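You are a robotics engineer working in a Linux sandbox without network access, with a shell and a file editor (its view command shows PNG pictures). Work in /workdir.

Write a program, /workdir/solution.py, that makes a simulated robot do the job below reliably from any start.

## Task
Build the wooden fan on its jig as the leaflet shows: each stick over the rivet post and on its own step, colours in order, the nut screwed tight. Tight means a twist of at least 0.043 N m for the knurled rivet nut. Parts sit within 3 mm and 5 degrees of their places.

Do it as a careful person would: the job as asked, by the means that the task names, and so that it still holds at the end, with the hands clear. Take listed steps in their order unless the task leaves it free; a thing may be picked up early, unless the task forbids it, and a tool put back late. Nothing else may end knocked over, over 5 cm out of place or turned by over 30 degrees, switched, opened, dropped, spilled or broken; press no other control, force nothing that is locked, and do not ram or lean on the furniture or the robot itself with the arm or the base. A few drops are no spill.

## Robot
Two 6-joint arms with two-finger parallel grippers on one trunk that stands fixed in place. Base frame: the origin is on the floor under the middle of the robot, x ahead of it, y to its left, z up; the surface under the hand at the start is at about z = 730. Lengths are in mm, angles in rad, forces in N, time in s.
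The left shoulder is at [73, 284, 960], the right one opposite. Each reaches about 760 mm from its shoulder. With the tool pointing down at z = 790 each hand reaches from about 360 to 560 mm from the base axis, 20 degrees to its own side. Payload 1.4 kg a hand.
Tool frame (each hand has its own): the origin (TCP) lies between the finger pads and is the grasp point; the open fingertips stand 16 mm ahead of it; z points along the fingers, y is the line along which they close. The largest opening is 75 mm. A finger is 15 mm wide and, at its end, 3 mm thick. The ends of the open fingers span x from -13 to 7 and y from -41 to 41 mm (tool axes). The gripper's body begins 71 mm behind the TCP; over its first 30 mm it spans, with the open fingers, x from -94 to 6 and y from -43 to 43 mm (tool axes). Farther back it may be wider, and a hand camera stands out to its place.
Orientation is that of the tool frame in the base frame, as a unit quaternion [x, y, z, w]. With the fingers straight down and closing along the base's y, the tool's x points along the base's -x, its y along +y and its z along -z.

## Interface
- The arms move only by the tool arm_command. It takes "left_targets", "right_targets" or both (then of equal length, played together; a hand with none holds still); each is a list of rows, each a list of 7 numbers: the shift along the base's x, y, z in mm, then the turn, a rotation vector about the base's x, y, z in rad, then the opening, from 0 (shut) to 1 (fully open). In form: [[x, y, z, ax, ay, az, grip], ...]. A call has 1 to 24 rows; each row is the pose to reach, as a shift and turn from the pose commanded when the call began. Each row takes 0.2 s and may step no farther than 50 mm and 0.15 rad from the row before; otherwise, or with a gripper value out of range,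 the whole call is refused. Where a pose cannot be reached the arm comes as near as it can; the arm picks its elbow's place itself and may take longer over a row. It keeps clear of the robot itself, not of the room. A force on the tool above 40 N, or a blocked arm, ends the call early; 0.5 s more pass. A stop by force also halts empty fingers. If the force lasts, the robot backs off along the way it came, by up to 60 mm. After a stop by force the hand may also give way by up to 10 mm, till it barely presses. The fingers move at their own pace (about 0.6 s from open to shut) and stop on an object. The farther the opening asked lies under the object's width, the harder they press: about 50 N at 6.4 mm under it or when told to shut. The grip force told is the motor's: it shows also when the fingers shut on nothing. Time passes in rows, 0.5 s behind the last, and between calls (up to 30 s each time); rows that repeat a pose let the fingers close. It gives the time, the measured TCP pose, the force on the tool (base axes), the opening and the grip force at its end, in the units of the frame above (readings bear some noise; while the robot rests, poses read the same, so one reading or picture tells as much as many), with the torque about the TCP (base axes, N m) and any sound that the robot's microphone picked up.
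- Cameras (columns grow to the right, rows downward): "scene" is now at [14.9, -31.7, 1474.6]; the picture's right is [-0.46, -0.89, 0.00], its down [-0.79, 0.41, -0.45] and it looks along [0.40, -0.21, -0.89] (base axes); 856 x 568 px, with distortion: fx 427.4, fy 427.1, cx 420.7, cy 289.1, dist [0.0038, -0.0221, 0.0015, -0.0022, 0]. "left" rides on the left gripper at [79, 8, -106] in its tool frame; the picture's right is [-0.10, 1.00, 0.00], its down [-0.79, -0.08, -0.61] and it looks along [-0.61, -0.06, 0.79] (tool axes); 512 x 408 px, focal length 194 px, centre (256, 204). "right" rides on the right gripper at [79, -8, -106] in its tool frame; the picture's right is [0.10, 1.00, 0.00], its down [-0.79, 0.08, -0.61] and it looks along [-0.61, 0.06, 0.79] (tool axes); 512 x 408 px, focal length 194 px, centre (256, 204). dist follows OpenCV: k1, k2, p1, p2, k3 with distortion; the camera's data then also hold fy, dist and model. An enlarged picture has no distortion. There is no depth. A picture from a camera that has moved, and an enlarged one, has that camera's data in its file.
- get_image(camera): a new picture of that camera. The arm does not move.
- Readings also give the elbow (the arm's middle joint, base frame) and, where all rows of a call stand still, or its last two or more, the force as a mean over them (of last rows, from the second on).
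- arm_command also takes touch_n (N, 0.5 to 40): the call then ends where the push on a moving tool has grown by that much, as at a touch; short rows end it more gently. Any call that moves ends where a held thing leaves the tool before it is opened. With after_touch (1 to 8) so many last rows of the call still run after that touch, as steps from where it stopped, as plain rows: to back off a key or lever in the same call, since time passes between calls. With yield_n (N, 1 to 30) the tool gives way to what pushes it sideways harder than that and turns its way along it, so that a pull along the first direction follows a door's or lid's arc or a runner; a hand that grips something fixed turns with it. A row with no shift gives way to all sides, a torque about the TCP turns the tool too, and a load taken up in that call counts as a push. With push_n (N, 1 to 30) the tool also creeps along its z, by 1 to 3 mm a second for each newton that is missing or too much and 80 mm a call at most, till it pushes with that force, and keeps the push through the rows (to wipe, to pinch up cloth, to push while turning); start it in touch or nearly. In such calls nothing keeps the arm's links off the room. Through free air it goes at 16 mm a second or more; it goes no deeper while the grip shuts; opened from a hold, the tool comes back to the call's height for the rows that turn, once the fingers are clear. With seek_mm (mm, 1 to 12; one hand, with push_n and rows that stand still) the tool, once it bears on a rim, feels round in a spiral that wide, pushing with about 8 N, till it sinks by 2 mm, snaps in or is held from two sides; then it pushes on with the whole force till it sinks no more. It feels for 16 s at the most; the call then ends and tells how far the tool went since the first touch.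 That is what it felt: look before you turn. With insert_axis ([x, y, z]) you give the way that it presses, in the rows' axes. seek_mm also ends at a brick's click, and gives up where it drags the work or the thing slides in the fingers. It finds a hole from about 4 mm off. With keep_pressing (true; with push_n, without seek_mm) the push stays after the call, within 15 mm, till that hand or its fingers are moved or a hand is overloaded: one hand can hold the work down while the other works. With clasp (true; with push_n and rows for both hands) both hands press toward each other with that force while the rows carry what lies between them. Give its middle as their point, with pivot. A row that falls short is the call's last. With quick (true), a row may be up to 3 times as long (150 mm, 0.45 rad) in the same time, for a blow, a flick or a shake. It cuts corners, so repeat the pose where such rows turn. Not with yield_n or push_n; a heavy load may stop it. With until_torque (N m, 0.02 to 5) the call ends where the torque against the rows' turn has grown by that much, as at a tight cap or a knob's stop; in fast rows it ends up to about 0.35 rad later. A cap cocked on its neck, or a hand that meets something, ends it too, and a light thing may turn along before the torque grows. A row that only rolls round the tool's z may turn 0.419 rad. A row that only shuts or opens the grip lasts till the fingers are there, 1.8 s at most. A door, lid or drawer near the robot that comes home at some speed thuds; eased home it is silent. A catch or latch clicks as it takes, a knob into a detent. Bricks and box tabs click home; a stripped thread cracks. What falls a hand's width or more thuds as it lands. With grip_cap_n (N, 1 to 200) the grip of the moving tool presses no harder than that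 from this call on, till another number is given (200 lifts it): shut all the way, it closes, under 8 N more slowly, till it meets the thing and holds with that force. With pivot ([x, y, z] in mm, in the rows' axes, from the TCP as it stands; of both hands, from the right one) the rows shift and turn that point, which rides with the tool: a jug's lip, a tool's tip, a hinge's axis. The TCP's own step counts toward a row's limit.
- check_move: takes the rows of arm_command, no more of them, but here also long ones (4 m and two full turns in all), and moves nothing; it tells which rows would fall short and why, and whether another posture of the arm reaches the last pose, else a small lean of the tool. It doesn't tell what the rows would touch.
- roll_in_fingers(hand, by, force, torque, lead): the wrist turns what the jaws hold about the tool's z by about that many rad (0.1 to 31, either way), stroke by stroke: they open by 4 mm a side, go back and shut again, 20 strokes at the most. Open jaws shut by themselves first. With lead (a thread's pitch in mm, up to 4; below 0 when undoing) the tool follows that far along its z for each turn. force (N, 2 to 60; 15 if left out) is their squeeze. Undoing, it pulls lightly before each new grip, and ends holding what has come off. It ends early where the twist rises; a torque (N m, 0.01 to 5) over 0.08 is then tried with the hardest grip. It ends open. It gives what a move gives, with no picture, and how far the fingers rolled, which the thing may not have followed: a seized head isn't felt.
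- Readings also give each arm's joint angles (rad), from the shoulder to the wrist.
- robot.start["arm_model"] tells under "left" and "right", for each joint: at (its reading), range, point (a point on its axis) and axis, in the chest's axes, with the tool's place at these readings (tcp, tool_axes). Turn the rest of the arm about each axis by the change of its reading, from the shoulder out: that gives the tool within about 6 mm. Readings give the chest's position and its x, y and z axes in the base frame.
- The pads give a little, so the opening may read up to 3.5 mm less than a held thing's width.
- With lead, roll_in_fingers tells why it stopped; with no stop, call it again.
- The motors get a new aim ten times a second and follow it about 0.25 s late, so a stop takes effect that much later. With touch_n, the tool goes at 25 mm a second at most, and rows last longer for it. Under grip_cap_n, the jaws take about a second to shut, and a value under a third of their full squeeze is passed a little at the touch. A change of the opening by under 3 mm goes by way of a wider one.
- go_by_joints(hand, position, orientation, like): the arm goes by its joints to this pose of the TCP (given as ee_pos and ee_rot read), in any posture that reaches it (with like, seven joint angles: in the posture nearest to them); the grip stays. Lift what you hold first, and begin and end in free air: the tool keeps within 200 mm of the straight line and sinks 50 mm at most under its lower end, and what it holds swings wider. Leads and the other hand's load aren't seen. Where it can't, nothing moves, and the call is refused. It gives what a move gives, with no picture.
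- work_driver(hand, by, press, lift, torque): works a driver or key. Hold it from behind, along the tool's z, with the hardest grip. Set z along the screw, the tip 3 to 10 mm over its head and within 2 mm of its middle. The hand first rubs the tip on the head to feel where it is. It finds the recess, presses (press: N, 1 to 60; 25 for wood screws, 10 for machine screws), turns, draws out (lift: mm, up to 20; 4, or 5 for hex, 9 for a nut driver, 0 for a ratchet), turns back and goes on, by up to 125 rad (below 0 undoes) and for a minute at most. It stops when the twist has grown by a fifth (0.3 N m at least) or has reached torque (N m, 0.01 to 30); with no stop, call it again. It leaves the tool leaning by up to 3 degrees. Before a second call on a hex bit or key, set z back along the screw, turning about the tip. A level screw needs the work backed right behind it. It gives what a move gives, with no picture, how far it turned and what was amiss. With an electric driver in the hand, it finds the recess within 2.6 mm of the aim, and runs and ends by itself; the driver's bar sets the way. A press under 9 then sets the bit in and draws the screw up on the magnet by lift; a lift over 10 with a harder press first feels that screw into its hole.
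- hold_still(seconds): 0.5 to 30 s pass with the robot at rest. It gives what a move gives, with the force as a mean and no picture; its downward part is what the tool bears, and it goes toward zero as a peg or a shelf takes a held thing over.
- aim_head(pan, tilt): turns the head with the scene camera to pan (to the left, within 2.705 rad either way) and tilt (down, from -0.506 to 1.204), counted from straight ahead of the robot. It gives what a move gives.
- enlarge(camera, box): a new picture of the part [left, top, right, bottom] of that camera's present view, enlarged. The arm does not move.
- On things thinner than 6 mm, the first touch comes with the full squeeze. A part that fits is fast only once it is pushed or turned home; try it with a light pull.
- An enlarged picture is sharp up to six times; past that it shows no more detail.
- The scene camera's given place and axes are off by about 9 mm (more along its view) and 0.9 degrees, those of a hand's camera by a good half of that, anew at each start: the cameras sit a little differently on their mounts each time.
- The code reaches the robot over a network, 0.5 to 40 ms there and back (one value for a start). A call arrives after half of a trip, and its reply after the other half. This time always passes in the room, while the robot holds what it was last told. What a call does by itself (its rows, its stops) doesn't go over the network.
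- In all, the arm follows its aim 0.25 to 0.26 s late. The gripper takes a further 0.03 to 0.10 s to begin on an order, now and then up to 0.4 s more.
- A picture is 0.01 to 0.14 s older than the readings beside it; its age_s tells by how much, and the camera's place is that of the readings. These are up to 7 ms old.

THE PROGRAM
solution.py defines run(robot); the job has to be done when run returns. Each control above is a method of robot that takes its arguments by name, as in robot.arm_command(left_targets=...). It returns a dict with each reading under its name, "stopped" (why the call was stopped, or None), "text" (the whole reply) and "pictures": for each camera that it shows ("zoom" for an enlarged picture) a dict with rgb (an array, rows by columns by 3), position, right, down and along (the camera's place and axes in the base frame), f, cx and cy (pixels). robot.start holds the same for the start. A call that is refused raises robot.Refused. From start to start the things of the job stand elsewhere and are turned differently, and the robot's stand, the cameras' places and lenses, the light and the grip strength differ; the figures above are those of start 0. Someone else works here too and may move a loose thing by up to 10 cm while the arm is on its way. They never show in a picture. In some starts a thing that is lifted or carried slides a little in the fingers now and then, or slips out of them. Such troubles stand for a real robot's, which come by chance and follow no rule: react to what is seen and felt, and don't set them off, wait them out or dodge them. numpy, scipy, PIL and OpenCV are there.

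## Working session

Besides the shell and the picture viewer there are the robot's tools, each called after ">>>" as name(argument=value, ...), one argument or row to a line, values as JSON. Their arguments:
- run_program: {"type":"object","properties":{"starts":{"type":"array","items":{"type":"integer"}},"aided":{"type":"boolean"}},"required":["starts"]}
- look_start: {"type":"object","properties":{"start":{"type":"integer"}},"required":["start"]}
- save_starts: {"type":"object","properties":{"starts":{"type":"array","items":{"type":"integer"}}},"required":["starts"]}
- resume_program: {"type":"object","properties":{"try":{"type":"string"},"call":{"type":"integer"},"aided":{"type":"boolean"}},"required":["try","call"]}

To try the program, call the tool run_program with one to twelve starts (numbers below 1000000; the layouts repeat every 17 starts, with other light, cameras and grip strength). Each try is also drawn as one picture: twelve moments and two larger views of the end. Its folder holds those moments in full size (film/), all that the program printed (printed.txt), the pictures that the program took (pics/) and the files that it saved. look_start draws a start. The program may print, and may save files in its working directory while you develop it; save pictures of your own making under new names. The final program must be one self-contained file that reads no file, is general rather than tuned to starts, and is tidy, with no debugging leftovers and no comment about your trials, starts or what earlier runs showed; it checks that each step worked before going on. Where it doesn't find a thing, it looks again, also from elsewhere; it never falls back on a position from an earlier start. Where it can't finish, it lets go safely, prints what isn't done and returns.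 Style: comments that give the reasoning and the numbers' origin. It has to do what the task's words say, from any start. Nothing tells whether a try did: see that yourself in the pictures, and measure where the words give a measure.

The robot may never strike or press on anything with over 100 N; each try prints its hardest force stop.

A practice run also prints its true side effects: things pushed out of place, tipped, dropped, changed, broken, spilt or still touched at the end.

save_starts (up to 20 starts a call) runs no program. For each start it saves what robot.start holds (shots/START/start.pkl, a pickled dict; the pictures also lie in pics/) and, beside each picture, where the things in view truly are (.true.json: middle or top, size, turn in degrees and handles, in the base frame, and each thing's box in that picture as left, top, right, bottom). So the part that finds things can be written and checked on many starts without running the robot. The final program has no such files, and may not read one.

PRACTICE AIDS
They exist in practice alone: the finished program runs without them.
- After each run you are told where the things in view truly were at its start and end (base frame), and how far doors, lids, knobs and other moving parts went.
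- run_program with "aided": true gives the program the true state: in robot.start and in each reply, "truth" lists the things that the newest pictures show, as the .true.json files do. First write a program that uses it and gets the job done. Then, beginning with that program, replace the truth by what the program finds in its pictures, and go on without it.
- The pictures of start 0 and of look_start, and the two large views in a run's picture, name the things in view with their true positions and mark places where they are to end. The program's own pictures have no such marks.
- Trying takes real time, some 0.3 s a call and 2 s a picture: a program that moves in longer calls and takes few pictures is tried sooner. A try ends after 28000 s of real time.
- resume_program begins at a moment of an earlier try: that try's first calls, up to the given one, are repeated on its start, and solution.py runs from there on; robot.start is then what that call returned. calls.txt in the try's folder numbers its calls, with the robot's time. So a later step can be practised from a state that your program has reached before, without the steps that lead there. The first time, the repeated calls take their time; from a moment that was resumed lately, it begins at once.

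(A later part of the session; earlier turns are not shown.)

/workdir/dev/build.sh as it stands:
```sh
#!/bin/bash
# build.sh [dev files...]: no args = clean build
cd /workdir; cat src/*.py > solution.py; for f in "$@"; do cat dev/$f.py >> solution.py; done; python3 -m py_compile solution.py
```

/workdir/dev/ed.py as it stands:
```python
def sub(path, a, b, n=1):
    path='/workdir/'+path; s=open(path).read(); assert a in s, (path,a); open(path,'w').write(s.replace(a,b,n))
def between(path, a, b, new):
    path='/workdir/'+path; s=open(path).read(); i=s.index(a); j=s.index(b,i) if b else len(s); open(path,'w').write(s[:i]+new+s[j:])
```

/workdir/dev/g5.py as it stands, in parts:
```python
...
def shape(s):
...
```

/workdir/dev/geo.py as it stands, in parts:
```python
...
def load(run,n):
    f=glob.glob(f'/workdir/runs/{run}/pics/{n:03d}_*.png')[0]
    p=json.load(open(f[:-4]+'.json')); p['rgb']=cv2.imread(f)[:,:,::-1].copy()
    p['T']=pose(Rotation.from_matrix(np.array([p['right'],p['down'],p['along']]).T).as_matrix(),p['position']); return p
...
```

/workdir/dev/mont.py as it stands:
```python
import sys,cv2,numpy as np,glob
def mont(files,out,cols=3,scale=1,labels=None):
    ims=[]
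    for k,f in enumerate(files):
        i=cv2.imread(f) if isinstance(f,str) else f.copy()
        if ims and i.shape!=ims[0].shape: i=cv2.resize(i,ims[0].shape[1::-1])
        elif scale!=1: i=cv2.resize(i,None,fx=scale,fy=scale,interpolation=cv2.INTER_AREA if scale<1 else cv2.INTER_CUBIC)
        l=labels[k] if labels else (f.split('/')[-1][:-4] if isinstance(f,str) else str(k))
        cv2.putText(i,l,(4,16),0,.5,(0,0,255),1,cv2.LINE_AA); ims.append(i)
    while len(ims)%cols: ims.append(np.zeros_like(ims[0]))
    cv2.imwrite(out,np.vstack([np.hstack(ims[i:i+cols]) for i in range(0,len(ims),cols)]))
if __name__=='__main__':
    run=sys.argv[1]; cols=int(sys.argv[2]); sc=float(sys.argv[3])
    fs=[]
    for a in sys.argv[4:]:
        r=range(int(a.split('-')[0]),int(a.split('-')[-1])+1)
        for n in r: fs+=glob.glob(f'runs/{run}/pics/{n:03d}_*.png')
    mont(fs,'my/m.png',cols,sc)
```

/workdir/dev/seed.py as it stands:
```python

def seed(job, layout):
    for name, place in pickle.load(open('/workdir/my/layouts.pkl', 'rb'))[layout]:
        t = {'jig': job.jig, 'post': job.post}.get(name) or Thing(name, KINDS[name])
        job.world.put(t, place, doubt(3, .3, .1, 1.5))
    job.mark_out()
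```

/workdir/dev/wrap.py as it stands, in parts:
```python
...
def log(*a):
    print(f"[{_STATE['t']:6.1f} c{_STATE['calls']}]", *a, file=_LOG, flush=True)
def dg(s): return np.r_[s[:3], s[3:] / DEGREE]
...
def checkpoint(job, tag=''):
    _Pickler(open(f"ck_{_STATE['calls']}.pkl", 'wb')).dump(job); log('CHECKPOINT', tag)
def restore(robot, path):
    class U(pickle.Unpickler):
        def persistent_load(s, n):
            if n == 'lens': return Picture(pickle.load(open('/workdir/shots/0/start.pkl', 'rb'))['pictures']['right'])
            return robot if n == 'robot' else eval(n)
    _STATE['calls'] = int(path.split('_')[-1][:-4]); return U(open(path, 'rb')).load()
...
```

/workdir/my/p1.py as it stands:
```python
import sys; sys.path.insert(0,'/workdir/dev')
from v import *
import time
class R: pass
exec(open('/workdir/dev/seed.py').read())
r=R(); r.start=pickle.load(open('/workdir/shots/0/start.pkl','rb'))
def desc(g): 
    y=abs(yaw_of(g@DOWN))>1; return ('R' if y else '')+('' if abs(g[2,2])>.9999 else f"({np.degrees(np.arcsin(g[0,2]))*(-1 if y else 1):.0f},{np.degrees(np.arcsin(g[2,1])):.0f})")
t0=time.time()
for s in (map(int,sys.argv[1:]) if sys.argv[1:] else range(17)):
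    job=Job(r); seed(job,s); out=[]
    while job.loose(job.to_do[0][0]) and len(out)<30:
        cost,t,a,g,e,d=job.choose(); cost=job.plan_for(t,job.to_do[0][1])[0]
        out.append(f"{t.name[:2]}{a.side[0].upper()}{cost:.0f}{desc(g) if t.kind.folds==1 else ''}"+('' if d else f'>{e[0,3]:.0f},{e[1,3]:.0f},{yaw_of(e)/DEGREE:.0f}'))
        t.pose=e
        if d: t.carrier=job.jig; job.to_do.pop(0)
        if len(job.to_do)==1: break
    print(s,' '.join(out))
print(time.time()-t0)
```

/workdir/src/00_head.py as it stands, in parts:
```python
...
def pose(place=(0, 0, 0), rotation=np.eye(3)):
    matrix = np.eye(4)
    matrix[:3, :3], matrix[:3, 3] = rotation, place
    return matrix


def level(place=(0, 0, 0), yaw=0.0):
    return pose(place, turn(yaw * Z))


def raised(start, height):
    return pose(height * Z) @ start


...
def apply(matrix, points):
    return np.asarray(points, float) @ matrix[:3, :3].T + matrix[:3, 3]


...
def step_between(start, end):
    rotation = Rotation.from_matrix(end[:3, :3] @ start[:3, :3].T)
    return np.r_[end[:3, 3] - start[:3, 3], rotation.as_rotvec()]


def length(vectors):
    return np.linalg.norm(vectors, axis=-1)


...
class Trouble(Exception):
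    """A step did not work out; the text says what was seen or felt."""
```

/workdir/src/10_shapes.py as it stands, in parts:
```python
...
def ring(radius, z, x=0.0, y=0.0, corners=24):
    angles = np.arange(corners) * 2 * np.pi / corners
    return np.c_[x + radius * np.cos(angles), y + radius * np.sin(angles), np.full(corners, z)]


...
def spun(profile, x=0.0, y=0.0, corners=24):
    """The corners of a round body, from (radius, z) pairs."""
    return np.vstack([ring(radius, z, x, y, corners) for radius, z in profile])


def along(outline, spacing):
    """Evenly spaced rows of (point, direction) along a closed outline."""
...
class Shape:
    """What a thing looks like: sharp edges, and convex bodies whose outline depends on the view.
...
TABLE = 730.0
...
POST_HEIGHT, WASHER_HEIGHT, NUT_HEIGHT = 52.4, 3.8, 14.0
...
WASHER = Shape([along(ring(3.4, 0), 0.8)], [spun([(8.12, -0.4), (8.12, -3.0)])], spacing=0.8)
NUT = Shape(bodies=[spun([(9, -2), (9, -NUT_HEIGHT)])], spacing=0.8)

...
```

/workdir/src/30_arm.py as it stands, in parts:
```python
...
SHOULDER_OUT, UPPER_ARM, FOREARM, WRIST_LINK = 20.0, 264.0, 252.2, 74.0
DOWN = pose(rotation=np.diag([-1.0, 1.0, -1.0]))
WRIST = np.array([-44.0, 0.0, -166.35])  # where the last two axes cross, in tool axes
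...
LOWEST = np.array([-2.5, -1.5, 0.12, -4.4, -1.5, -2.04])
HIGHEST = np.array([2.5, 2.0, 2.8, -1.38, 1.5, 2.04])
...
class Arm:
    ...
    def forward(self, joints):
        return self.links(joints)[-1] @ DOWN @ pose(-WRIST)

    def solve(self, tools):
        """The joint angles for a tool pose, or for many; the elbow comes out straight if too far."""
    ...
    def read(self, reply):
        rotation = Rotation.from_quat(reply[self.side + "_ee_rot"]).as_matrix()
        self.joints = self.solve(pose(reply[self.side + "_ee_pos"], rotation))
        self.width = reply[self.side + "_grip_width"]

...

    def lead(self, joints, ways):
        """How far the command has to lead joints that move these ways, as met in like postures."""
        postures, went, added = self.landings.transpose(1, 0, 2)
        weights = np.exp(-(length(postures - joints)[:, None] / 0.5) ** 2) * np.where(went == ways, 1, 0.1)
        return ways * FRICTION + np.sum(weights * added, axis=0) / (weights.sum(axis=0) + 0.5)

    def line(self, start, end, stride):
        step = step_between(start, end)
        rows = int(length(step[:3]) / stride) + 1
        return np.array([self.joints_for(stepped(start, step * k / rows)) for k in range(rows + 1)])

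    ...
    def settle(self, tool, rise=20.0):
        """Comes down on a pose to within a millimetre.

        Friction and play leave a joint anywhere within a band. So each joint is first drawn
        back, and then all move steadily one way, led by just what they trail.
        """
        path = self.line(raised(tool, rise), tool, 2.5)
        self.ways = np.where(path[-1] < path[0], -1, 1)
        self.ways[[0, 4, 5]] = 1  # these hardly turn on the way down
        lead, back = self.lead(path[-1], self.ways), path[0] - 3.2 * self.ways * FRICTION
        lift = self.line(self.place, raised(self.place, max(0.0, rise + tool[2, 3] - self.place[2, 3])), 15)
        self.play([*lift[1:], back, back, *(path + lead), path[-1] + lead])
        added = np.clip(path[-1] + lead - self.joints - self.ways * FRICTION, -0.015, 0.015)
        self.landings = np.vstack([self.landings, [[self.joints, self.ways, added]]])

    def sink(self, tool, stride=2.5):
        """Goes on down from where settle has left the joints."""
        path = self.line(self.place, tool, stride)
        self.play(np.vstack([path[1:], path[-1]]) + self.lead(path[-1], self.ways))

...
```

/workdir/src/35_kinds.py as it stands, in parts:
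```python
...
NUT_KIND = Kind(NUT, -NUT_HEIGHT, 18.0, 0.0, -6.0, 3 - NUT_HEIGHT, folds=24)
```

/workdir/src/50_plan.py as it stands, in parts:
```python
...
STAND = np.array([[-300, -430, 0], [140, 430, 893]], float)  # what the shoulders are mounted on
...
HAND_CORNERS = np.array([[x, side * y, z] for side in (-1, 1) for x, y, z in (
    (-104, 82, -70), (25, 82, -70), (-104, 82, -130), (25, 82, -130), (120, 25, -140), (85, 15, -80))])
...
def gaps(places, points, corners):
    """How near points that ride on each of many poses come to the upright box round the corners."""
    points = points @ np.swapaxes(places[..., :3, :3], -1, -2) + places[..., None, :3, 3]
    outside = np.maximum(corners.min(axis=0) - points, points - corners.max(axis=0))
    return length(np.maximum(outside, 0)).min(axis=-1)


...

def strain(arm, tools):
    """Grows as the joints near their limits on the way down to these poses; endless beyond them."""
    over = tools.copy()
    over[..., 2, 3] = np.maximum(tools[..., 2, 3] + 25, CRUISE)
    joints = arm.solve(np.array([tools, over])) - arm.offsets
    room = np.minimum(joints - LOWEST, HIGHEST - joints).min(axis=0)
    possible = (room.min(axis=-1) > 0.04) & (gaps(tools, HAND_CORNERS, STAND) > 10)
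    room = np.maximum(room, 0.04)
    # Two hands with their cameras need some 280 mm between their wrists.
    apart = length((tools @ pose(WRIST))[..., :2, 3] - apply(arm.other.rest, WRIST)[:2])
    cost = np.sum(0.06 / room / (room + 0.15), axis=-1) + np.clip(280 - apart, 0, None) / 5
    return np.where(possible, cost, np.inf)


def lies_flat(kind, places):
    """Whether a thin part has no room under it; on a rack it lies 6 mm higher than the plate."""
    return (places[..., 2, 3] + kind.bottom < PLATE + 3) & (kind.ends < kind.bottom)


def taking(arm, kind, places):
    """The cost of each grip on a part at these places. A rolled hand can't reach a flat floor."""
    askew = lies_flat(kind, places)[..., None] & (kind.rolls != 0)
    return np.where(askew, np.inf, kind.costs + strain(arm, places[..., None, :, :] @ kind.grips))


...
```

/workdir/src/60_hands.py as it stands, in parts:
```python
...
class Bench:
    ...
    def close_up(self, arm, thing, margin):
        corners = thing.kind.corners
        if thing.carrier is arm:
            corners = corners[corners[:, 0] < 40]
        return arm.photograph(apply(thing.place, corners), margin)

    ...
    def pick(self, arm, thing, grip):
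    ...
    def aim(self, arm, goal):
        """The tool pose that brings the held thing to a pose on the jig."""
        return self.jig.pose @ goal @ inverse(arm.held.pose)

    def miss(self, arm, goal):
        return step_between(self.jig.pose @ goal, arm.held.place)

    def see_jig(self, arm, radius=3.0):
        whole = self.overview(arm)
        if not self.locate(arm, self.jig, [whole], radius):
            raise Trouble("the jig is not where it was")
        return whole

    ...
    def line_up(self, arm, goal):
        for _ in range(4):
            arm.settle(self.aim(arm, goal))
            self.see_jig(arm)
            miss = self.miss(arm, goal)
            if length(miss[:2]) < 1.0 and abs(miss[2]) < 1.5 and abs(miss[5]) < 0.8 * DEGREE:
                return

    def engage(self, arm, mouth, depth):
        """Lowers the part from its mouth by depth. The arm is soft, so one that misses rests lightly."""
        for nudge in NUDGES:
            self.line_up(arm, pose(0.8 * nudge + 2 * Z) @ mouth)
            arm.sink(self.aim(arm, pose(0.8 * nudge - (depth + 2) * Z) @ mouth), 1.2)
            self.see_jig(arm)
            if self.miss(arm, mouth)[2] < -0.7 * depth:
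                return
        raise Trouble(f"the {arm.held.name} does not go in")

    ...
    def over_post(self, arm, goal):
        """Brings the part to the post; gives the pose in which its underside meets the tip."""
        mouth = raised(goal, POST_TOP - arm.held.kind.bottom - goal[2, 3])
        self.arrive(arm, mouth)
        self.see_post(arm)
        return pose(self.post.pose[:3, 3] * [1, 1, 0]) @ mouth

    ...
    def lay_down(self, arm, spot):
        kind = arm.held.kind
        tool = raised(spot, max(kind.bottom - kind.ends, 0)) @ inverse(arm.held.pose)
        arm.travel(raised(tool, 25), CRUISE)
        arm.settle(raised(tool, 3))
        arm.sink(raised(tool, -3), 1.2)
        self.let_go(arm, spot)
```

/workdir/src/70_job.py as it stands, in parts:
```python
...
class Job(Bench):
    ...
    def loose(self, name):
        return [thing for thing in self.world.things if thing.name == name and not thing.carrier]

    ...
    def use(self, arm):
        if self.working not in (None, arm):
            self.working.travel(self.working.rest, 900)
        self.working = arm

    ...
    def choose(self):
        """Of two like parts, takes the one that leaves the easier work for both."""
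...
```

View /workdir/my/m.png

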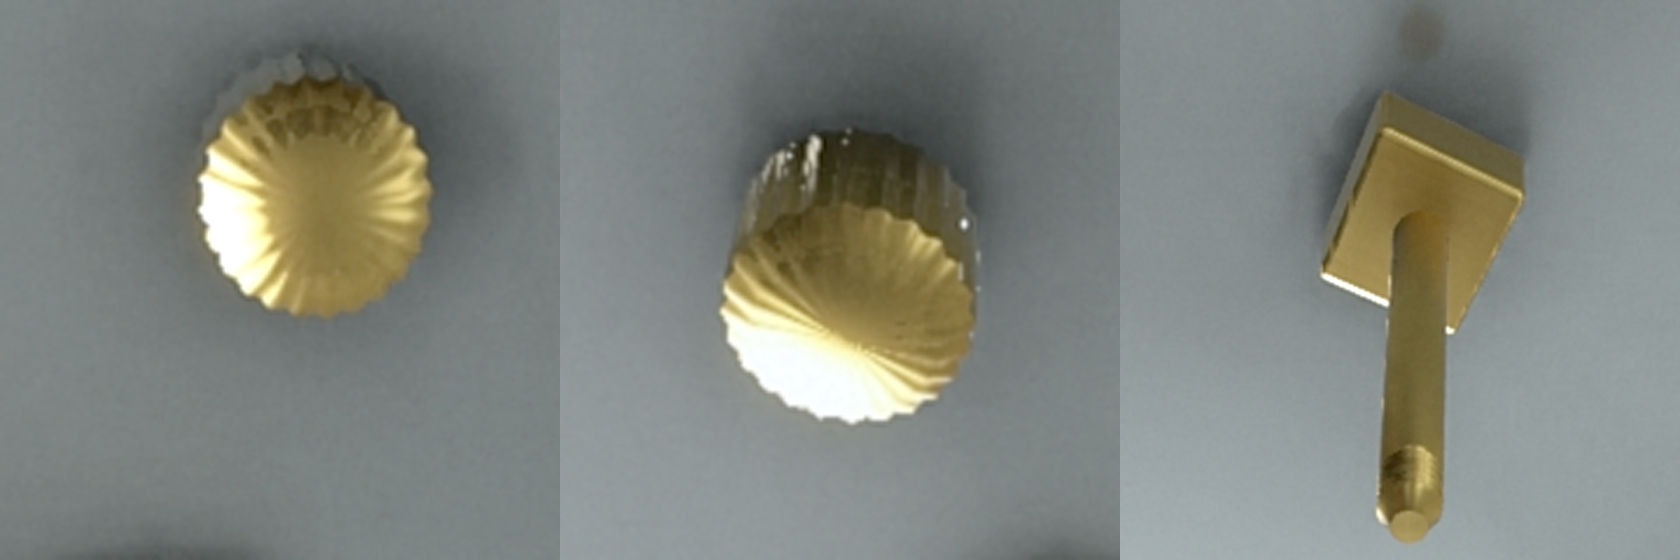

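```bash
cd /workdir && python3 - <<'E'
import sys,json,pickle; sys.path.insert(0,'dev')
from mont import mont
fs=[f'shots/{i}/pics/000_scene.png' for i in range(1,17)]
mont(fs,'my/m.png',4,0.55,[str(i) for i in range(1,17)])
for i in range(17):
    d=json.load(open(f'shots/{i}/pics/000_scene.json')); s=pickle.load(open(f'shots/{i}/start.pkl','rb'))
    print(i,d['position'],[round(x,2) for x in d['along']],round(d['f']),s['pictures']['scene']['rgb'].shape[:2],s.get('head pan, tilt'), s['pictures']['left']['rgb'].shape[:2],round(s['pictures']['left']['f']))
print(s.keys())
E
```

```text
0 [14.9, -31.7, 1474.6] [0.4, -0.21, -0.89] 427 (568, 856) [-0.48, 1.103] (408, 512) 194
1 [-414.4, 839.0, 2177.4] [0.4, -0.52, -0.76] 775 (568, 856) None (408, 512) 194
2 [-176.9, 580.3, 1420.4] [0.64, -0.52, -0.56] 775 (568, 856) None (408, 512) 194
3 [-142.3, 1006.6, 2277.8] [0.25, -0.53, -0.81] 775 (568, 856) None (408, 512) 194
4 [177.4, 155.1, 1750.8] [0.28, -0.25, -0.92] 631 (568, 856) None (408, 512) 194
5 [-423.9, 856.9, 2099.5] [0.51, -0.47, -0.72] 775 (568, 856) None (408, 512) 194
6 [-89.5, 703.8, 1913.6] [0.39, -0.46, -0.8] 775 (568, 856) None (408, 512) 194
7 [-450.4, 685.7, 2183.2] [0.49, -0.44, -0.75] 775 (568, 856) None (408, 512) 194
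8 [-356.0, 685.2, 1767.4] [0.46, -0.59, -0.66] 775 (568, 856) None (408, 512) 194
9 [-68.9, 812.8, 2283.1] [0.31, -0.47, -0.83] 775 (568, 856) None (408, 512) 194
10 [310.8, -71.0, 1858.4] [0.17, -0.03, -0.99] 700 (568, 856) None (408, 512) 194
11 [-295.9, 963.0, 2083.2] [0.31, -0.66, -0.68] 775 (568, 856) None (408, 512) 194
12 [-25.4, 395.4, 1661.1] [0.38, -0.48, -0.79] 673 (568, 856) None (408, 512) 194
13 [-625.0, 815.2, 1996.4] [0.54, -0.55, -0.64] 775 (568, 856) None (408, 512) 194
14 [-348.9, 969.2, 2047.1] [0.39, -0.6, -0.69] 775 (568, 856) None (408, 512) 194
15 [-328.1, 712.8, 1654.8] [0.49, -0.67, -0.56] 775 (568, 856) None (408, 512) 194
16 [-236.8, 935.7, 2166.0] [0.36, -0.56, -0.74] 775 (568, 856) None (408, 512) 194
dict_keys(['stopped', 'text', 'time_s', 'left_ee_pos', 'left_ee_rot', 'left_wrist_force', 'left_torque', 'left_grip_width', 'left_gripper_force', 'left_joint angles', 'left_elbow', 'right_ee_pos', 'right_ee_rot', 'right_wrist_force', 'right_torque', 'right_grip_width', 'right_gripper_force', 'right_joint angles', 'right_elbow', 'chest position', 'chest axes', 'pictures', 'arm_model'])
```

View /workdir/my/m.png

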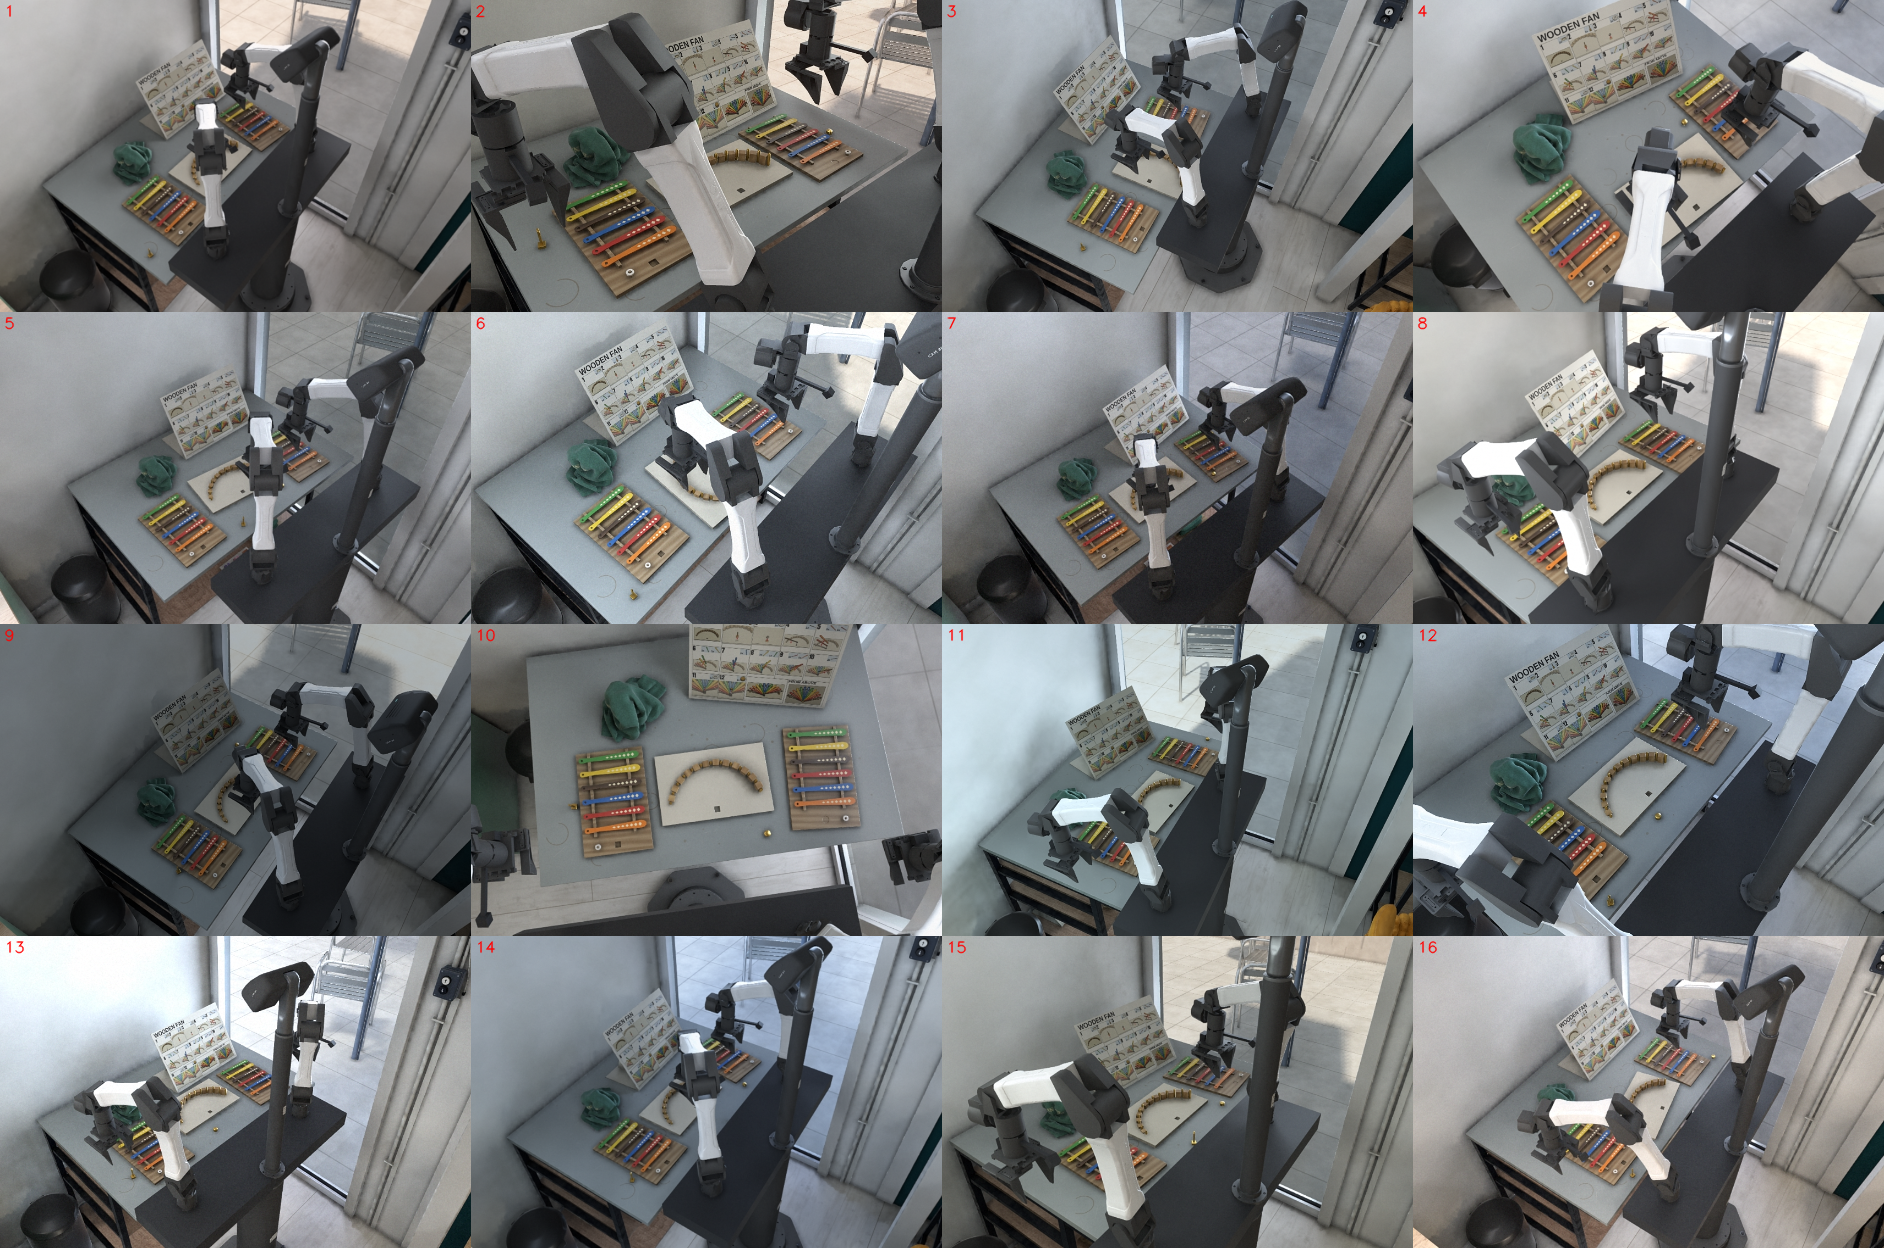

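```bash
cd /workdir
python3 - <<'E'
import sys; sys.path.insert(0,'dev')
from ed import *
sub('src/10_shapes.py','NUT = Shape(bodies=[spun([(9, -2), (9, -NUT_HEIGHT)])], spacing=0.8)',
 'NUT = Shape([along(ring(8.7, 0), 0.5)], [spun([(8.7, 0), (8.7, -NUT_HEIGHT)])], spacing=1.2)')
sub('src/30_arm.py','''    def line(self, start, end, stride):
        step''','''    def line(self, start, end, stride):
        step''')
sub('src/30_arm.py','''        path = self.line(raised(tool, rise), tool, 2.5)
''','''        path = self.line(raised(tool, rise), tool, 2.5)
        if np.any(path < LOWEST) or np.any(path > HIGHEST):
            raise Trouble(f"the {self.side} arm does not reach there")
''')
sub('src/30_arm.py','''    def lead(self''','''    def resume(self):
        """Takes over after a call that steered the arm itself: the command is the pose again."""
        self.sent = self.forward(self.joints)
        self.read(self.robot.go_by_joints(hand=self.side, position=self.sent[:3, 3].tolist(),
                                          orientation=Rotation.from_matrix(self.sent[:3, :3]).as_quat().tolist()))

    def lead(self''')
between('src/50_plan.py','def strain','def lies_flat','''def strain(arm, tools):
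    """Grows as the joints near their limits on the way down to these poses; endless beyond them."""
    joints = arm.solve(np.array([tools, pose(45 * Z) @ tools])) - arm.offsets
    room = np.minimum(joints - LOWEST, HIGHEST - joints).min(axis=0)
    # What the arm could still stretch: sag and the joints' offsets can use up some 20 mm of it.
    slack = (UPPER_ARM + FOREARM) * (1 - np.cos(joints[..., 2].min(axis=0) / 2))
    possible = (room.min(axis=-1) > 0.04) & (slack > 12) & (gaps(tools, HAND_CORNERS, STAND) > 10)
    room = np.maximum(room, 0.04)
    # Two hands with their cameras need some 280 mm between their wrists.
    apart = length((tools @ pose(WRIST))[..., :2, 3] - apply(arm.other.rest, WRIST)[:2])
    cost = (np.sum(0.06 / room / (room + 0.15), axis=-1) + (28 / np.maximum(slack, 12)) ** 2
            + np.clip(280 - apart, 0, None) / 5)
    return np.where(possible, cost, np.inf)


''')
sub('src/60_hands.py','''            if self.miss(arm, mouth)[2] < -0.7 * depth:
                return''','''            miss = self.miss(arm, mouth)
            if miss[2] < -0.7 * depth and length(miss[:2]) < 2.5:
                return''')
E
dev/build.sh && python3 my/p1.py
```

```text
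0 poR1 waL6>258,-79,0 waR1 guR1 reL7(-8,-10) orL7(0,-15) yeR1 grR2(0,5) blR1 blL9(16,0)>258,-134,-90 blR3(-8,0) grL10(16,0)>258,-134,-90 grR3(-8,0) yeL10(16,0)>258,-134,-90 yeR3(-8,0) orR1 reR1 guL9(16,0)>258,-134,-90 guR3(-8,0) waR1
1 poL1 waL1 guR1 reL1 orL1 yeL1 grL2 blL2(8,0) blR1 grR1 yeR1 orR1 reR1 guL3(8,0) waR1
2 poL4 waL2 guL2 reL1 orL2(0,-5) yeR3(8,5) grR5(8,10) blL3(8,-5) blR2(8,0) grL11(16,10) yeL5(16,5) orR1 reR1 guR1 waR1
3 poL1 waR5 guR6(8,10) reR4(0,10) orR4(-8,5) yeR3(-8,5) grL1 blL1 blR6>313,-53,0 blL1 grR7>313,-53,0 grL1 yeL1 orL2(-8,0) reL2(-8,0) guL5(-8,-5) waL1
4 poL2 waL2 guR1 reL2(-8,0) orL1 yeL2 grL5(8,5) blL2(0,-5) blR1 grR3(0,5) yeR1 orR1 reR1 guL3(16,0) waR1
5 poL2 waR2 guL1 reL1 orL2(0,-5) yeL4(8,0) grL9(16,10) blL3(8,-5) blR4(16,5) grR5(8,10) yeR3(8,5) orR2(0,5) reR2(0,5) guR3(-8,0) waL2
6 poL3 waL2 guR3(-8,0) reR1 orR1 yeR2 grR9(0,10)>304,-168,20 grR2(8,0) blR2(8,0) blL3(-8,0) grL12(0,10)>270,289,80 grL2 yeL10 orL3(8,-5) reL4(8,-10) guL7(16,-5) waR1
7 poL2 waL2 guL2 reL1 orL2(0,-5) yeR3(8,5) grL13(0,10)>301,136,-70 grL3(8,0) blL3(8,-5) blR2(8,0) grR5(0,10) yeL6(16,5) orR1 reR1 guR1 waR1
8 poR7 waL2 guR1 reL2 orL1 yeL2(0,-5) grL3(8,-5) blL3(8,-5) blR1 grR1 yeR1 orR1 reR1 guL5(16,5) waR0
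9 poL2 waL2 guL2 reL1 orL2(0,-5) yeR3(8,5) grR4(8,10) blL3(8,-5) blR2(8,0) grL11(16,10) yeL5(16,5) orR1 reR1 guR1 waR1
10 poL6>314,-9,0 poR1 waL5>314,-9,0 waR1 guL6(-8,0) reL4(0,-10) orL6(8,-10) yeR3(8,5) grL14(8,15)>323,-94,-80 grR2 blL8(8,5)>308,-94,-80 blR2 blR1 grR6(0,15) yeL9(8,5)>308,-94,-80 yeR2 orR1 reR1 guR1 waR1
11 poL9 waL7 guL15R(8,10) reL3(-8,-5) orL4(0,-10) yeL7(8,-10) grL15R(-8,10) blR1 blL9(16,-15) grR2(0,5) yeR1 orR1 reR1 guR1 waR1
12 poL4 waL4 guL5(-8,0) reL2(0,-5) orL2(0,-5) yeL5(8,-5) grR2(8,5) blL6(16,-10) blR1 grL8(8,5)>244,-83,-70 grR1 yeR1 orR1 reR1 guR1 waR1
13 poL5>282,-10,0 poR1 waL5>282,-10,0 waR1 guL5(-8,-5) reL6(-8,-10) orL6>280,-10,-60 orR1 yeL8(8,0)>280,-100,-60 yeR1 grR3(8,5) blL7(8,0)>280,-100,-60 blR1 blR1 grL8(8,5)>280,-100,-60 grR1 yeR2(0,5) orR1 reR1 guR1 waR1
14 poL2 waL2 guL3(-8,0) reL1 orL1 yeL3(8,0) grL5(8,0) blL3(8,-5) blR1 grR3(0,10) yeR1(0,5) orR1 reR1 guR1 waR1
15 poR1 waR3 guL7(8,0)>242,-93,-70 guR1 reL7(8,0)>242,-93,-70 reR1 orL6(8,0)>242,-93,-70 orR1 yeL8(8,5)>242,-93,-70 yeR1 grL11(16,10)>278,-122,-80 grR1 blR1 blL7(8,0)>242,-93,-70 blR1 grR8(16,10) yeR4(16,5) orR1 reR1 guR2(8,5) waR1
16 poL1 waL1 guR1 reR1 orL1 yeL1 grL4(8,5) blL2(0,-5) blR1 grR2(0,5) yeR1 orR1 reL3(16,0) guL3(16,0) waR0
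140.3995635509491
```

```bash
cd /workdir && cat > dev/x6.py <<'E'

def main(robot):
    job = restore(robot, '/workdir/runs/017_start0/ck_498.pkl')
    name, goals = job.to_do[0]; nut = job.loose('nut')[0]
    job.screw = None
    for _ in range(3):
        kind = NUT_KIND
        cost, thing, A, grip, goal, direct = job.choose()
        job.use(A); job.pick(A, nut, grip); checkpoint(job)
        log('grip', dg(step_between(DOWN, grip)))
        if abs(grip[2, 2]) > .999: break
        job.lay_down(A, level([270, -405, TABLE + NUT_HEIGHT]) if False else level([250, -418, TABLE + NUT_HEIGHT]))
        break
    checkpoint(job)
E
python3 - <<'E'
import sys; sys.path.insert(0,'/workdir/dev')
from v import *
exec(open('/workdir/dev/seed.py').read())
class R: pass
r=R(); r.start=pickle.load(open('/workdir/shots/0/start.pkl','rb'))
job=Job(r); seed(job,0); nut=job.loose('nut')[0]; print(nut.pose[:3,3])
A=job.arms[1]; c=taking(A,NUT_KIND,nut.pose).reshape(24,6); print(np.round(c,1))
goals=job.to_do[-1][1]
put=strain(A,job.jig.pose@goals[0]@NUT_KIND.grips).reshape(24,6); print(put[:,2])
E
```

```text
[ 207. -411.  744.]
[[2.4 inf inf inf inf inf]
 [inf inf inf inf inf inf]
 [2.4 inf inf inf inf inf]
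 [inf inf inf inf inf inf]
 [inf inf inf inf inf inf]
 [inf inf inf inf inf inf]
 [inf inf inf inf inf inf]
 [inf inf inf inf inf inf]
 [inf inf inf inf inf inf]
 [inf inf inf inf inf inf]
 [inf inf inf inf inf inf]
 [inf inf inf inf inf inf]
 [inf inf inf inf inf inf]
 [inf inf inf inf inf inf]
 [inf inf inf inf inf inf]
 [inf inf inf inf inf inf]
 [inf inf inf 1.2 inf inf]
 [inf inf inf inf inf inf]
 [inf inf inf inf inf inf]
 [inf inf inf inf inf inf]
 [2.4 0.8 inf inf inf inf]
 [2.4 inf inf inf inf inf]
 [2.4 inf inf inf inf inf]
 [inf inf inf inf inf inf]]
[0.25 0.25 0.25 0.25 0.26 0.28 0.3  0.36 0.54 2.04  inf  inf  inf  inf  inf  inf  inf 3.72 0.6  0.38 0.31 0.28 0.26 0.25]
```

```bash
cd /workdir && cat > dev/x6.py <<'E'

def main(robot):
    job = restore(robot, '/workdir/runs/017_start0/ck_498.pkl')
    name, goals = job.to_do[0]; nut = job.loose('nut')[0]
    cost, thing, A, grip, goal, direct = job.choose()
    job.use(A); job.pick(A, nut, grip); checkpoint(job)
    job.close_up(A, nut, 10)
    mouth = job.over_post(A, goal); checkpoint(job)
    job.line_up(A, raised(mouth, 2)); job.close_up(A, nut, 14); checkpoint(job)
    for d in (3, 6, 9):
        A.sink(job.aim(A, raised(mouth, -d)), 1.2); job.see_jig(A); job.miss(A, mouth); job.close_up(A, nut, 14); checkpoint(job)
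E
dev/build.sh wrap x6
```

```text
(no output)
```

>>> resume_program(
  try="017_start0",
  call=498,
)

```text
start 0: the program ran to its end; ended at 928 s after 31 calls; force stops 0; side effects: fn nut is still touched; fn nut does not stay where it was left; fn post does not stay where it was left; fn washer does not stay where it was left; fn washer does not stay where it was left; picture: runs/019_start0/film.png
truly, at the start (base frame, mm): fan jig middle [395.0, -225.0, 755.0], turned -90.0 degrees; rivet post middle [223.0, -229.0, 756.0], turned 2.0 degrees; pearl washer middle [255.0, 130.0, 750.0], turned -90.0 degrees; pearl washer middle [272.0, -588.0, 750.0], turned -86.0 degrees; fan guard stick middle [443.0, -520.0, 750.0], turned -86.0 degrees; red fan stick middle [347.0, 74.0, 749.0], turned -90.0 degrees; orange fan stick middle [318.0, -529.0, 749.0], turned -86.0 degrees; yellow fan stick middle [473.0, 74.0, 749.0], turned -90.0 degrees; green fan stick middle [527.0, -513.0, 749.0], turned -86.0 degrees; blue fan stick middle [389.0, 74.0, 749.0], turned -90.0 degrees; blue fan stick middle [360.0, -526.0, 749.0], turned -86.0 degrees; green fan stick middle [515.0, 74.0, 749.0], turned -90.0 degrees; yellow fan stick middle [485.0, -517.0, 749.0], turned -86.0 degrees; orange fan stick middle [305.0, 74.0, 749.0], turned -90.0 degrees; red fan stick middle [401.0, -523.0, 749.0], turned -86.0 degrees; fan guard stick middle [431.0, 74.0, 750.0], turned -90.0 degrees
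truly, at the end (base frame, mm): fan jig middle [395.0, -225.0, 755.0], turned -90.0 degrees; rivet post middle [320.0, -224.0, 768.0], turned 0.0 degrees; pearl washer middle [320.0, -225.0, 752.0], turned -49.0 degrees; pearl washer middle [319.0, -224.0, 783.0], turned -35.0 degrees; fan guard stick middle [348.0, -148.0, 751.0], turned 70.0 degrees; red fan stick middle [326.0, -121.0, 750.0], turned 38.0 degrees; orange fan stick middle [377.0, -281.0, 771.0], turned -45.0 degrees; yellow fan stick middle [388.0, -267.0, 769.0], turned -32.0 degrees; green fan stick middle [396.0, -251.0, 766.0], turned -19.0 degrees; blue fan stick middle [400.0, -216.0, 762.0], turned 6.0 degrees; blue fan stick middle [400.0, -233.0, 764.0], turned -6.0 degrees; green fan stick middle [397.0, -198.0, 760.0], turned 19.0 degrees; yellow fan stick middle [389.0, -181.0, 758.0], turned 32.0 degrees; orange fan stick middle [378.0, -168.0, 755.0], turned 44.0 degrees; red fan stick middle [363.0, -292.0, 773.0], turned -57.0 degrees; fan guard stick middle [347.0, -300.0, 776.0], turned -70.0 degrees
```

```bash
cd /workdir; grep -v learn runs/019_start0/log.txt | cut -c1-170; python3 dev/v.py 019_start0 4 0.8 c500-530
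```

```text
[   0.0 c498] PLAN 1 1.1 nut [ 207. -411.  744.] right [  4.19   7.25 -59.9 ] [ 0.   0.  50.9] 60 True
[   0.0 c498] pick right nut 
[ 889.2 c500]   fit0 NUT q=0.92 n=177 r=18 [-9.69 -2.32  7.38 -0.09  0.54 -0.61] 0.08s
[ 892.6 c501]   settle miss(read) [-3.01  1.86 -0.53  0.21  0.15  0.02] dq [-3.78 -2.28 10.83 -3.96  0.19  4.17] [ 1  1  1 -1  1  1]
[ 892.6 c502]   fit1 NUT q=0.90 n=177 r=7 [-2.    0.74 -0.37 -0.03 -0.   -0.68] 0.04s
[ 896.2 c503]   settle miss(read) [-0.72  0.9  -0.95  0.11  0.12  0.1 ] dq [ 1.02  3.56  2.54 -3.26 -0.14  0.74] [ 1  1  1 -1  1  1]
[ 896.2 c504]   fit2 NUT q=0.89 n=177 r=5 [ 0.13 -0.04 -0.09 -0.07 -0.09 -0.34] 0.04s
[ 897.4 c505]   fingers 0 -> 17.4 50.0
[ 898.3 c506] CHECKPOINT 
[ 898.3 c507] arrive right 
[ 902.1 c509]   fit3 JIG q=0.96 n=131 r=17 [-2.43 -0.94 -2.03 -0.18  0.27 -0.12] 0.05s
[ 902.1 c510]   fit4 NUT q=0.79 n=164 r=3 [ 0.05 -0.56 -0.2  -0.11  0.22 -0.32] 0.05s
[ 902.1 c510]   in hand [  0.35  -0.56   5.18   4.17  -7.31 -59.14]
[ 902.1 c511]   fit5 other q=1.00 n=31 r=2 [-0.23  0.01  0.    0.   -0.    0.  ] 0.03s
[ 902.1 c511]   post True [-0.23  0.   -8.  ]
[ 902.1 c511] CHECKPOINT 
[ 905.6 c512]   settle miss(read) [-0.51  0.94  2.99  0.05  0.    0.13] dq [ 3.18 -7.95 -2.27 10.02  0.96 -0.87] [ 1  1  1 -1  1  1]
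[ 905.6 c513]   fit6 JIG q=0.93 n=122 r=7 [ 0.33  1.24 -0.35  0.17 -0.06  0.08] 0.03s
[ 905.6 c513]   MISS [-1.   -0.17  3.29 -0.14  0.1   0.04]
[ 909.2 c514]   settle miss(read) [-0.11 -0.57  9.72 -0.26 -0.02 -0.06] dq [  0.35 -23.05 -11.87  35.59  -4.3   -2.07] [ 1  1  1 -1  1  1]
[ 909.2 c515]   fit7 JIG q=0.96 n=126 r=6 [ 0.47  0.3  -0.81  0.01 -0.15  0.03] 0.03s
[ 909.2 c515]   MISS [-0.44 -0.87 10.51 -0.28  0.13 -0.1 ]
[ 912.5 c516]   settle miss(read) [ 0.47  0.41 10.29 -0.15  0.02  0.12] dq [  2.45 -21.49 -16.89  39.34  -2.31  -0.64] [ 1  1  1 -1  1  1]
[ 912.5 c517]   fit8 JIG q=0.94 n=127 r=6 [-0.07  0.07 -0.22 -0.    0.   -0.02] 0.03s
[ 912.5 c517]   MISS [ 0.53  0.33 10.51 -0.14  0.02  0.14]
[ 915.9 c518]   settle miss(read) [-0.36 -0.13 10.42 -0.03  0.02  0.02] dq [  0.19 -25.12 -11.85  37.52  -0.5    0.07] [ 1  1  1 -1  1  1]
[ 915.9 c519]   fit9 JIG q=0.94 n=127 r=6 [ 0.28  0.04 -0.1   0.   -0.02  0.03] 0.03s
[ 915.9 c519]   MISS [-0.63 -0.17 10.5  -0.04  0.04 -0.01]
[ 915.9 c520] CHECKPOINT 
[ 919.4 c521]   sink miss(read) [-1.13  0.02 14.99 -0.14  0.04  0.11] F [1.6, -1.5, 14.1]
[ 919.4 c522]   fit10 JIG q=0.95 n=127 r=6 [ 0.06 -0.32 -0.37 -0.06 -0.06  0.03] 0.03s
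[ 919.4 c522]   MISS [-1.12  0.25 12.35 -0.08  0.1   0.08]
[ 919.4 c523] CHECKPOINT 
[ 923.4 c524]   sink miss(read) [-1.71 -0.13 18.08  0.04  0.33  0.18] F [0.5, -0.7, 14.6]
[ 923.4 c525]   fit11 JIG q=0.94 n=127 r=6 [-0.17 -0.05 -0.26 -0.03  0.06 -0.16] 0.03s
[ 923.4 c525]   MISS [-1.64 -0.1  12.34  0.07  0.28  0.34]
[ 923.4 c526] CHECKPOINT 
[ 927.8 c527]   sink miss(read) [-2.21 -0.11 20.96  0.07  0.51  0.46] F [0.3, -1.5, 17.8]
[ 927.8 c528]   fit12 JIG q=0.95 n=126 r=5 [ 0.07  0.08 -0.3  -0.01  0.05  0.08] 0.03s
[ 927.8 c528]   MISS [-2.4  -0.18 12.26  0.08  0.46  0.38]
[ 927.8 c529] CHECKPOINT 
```

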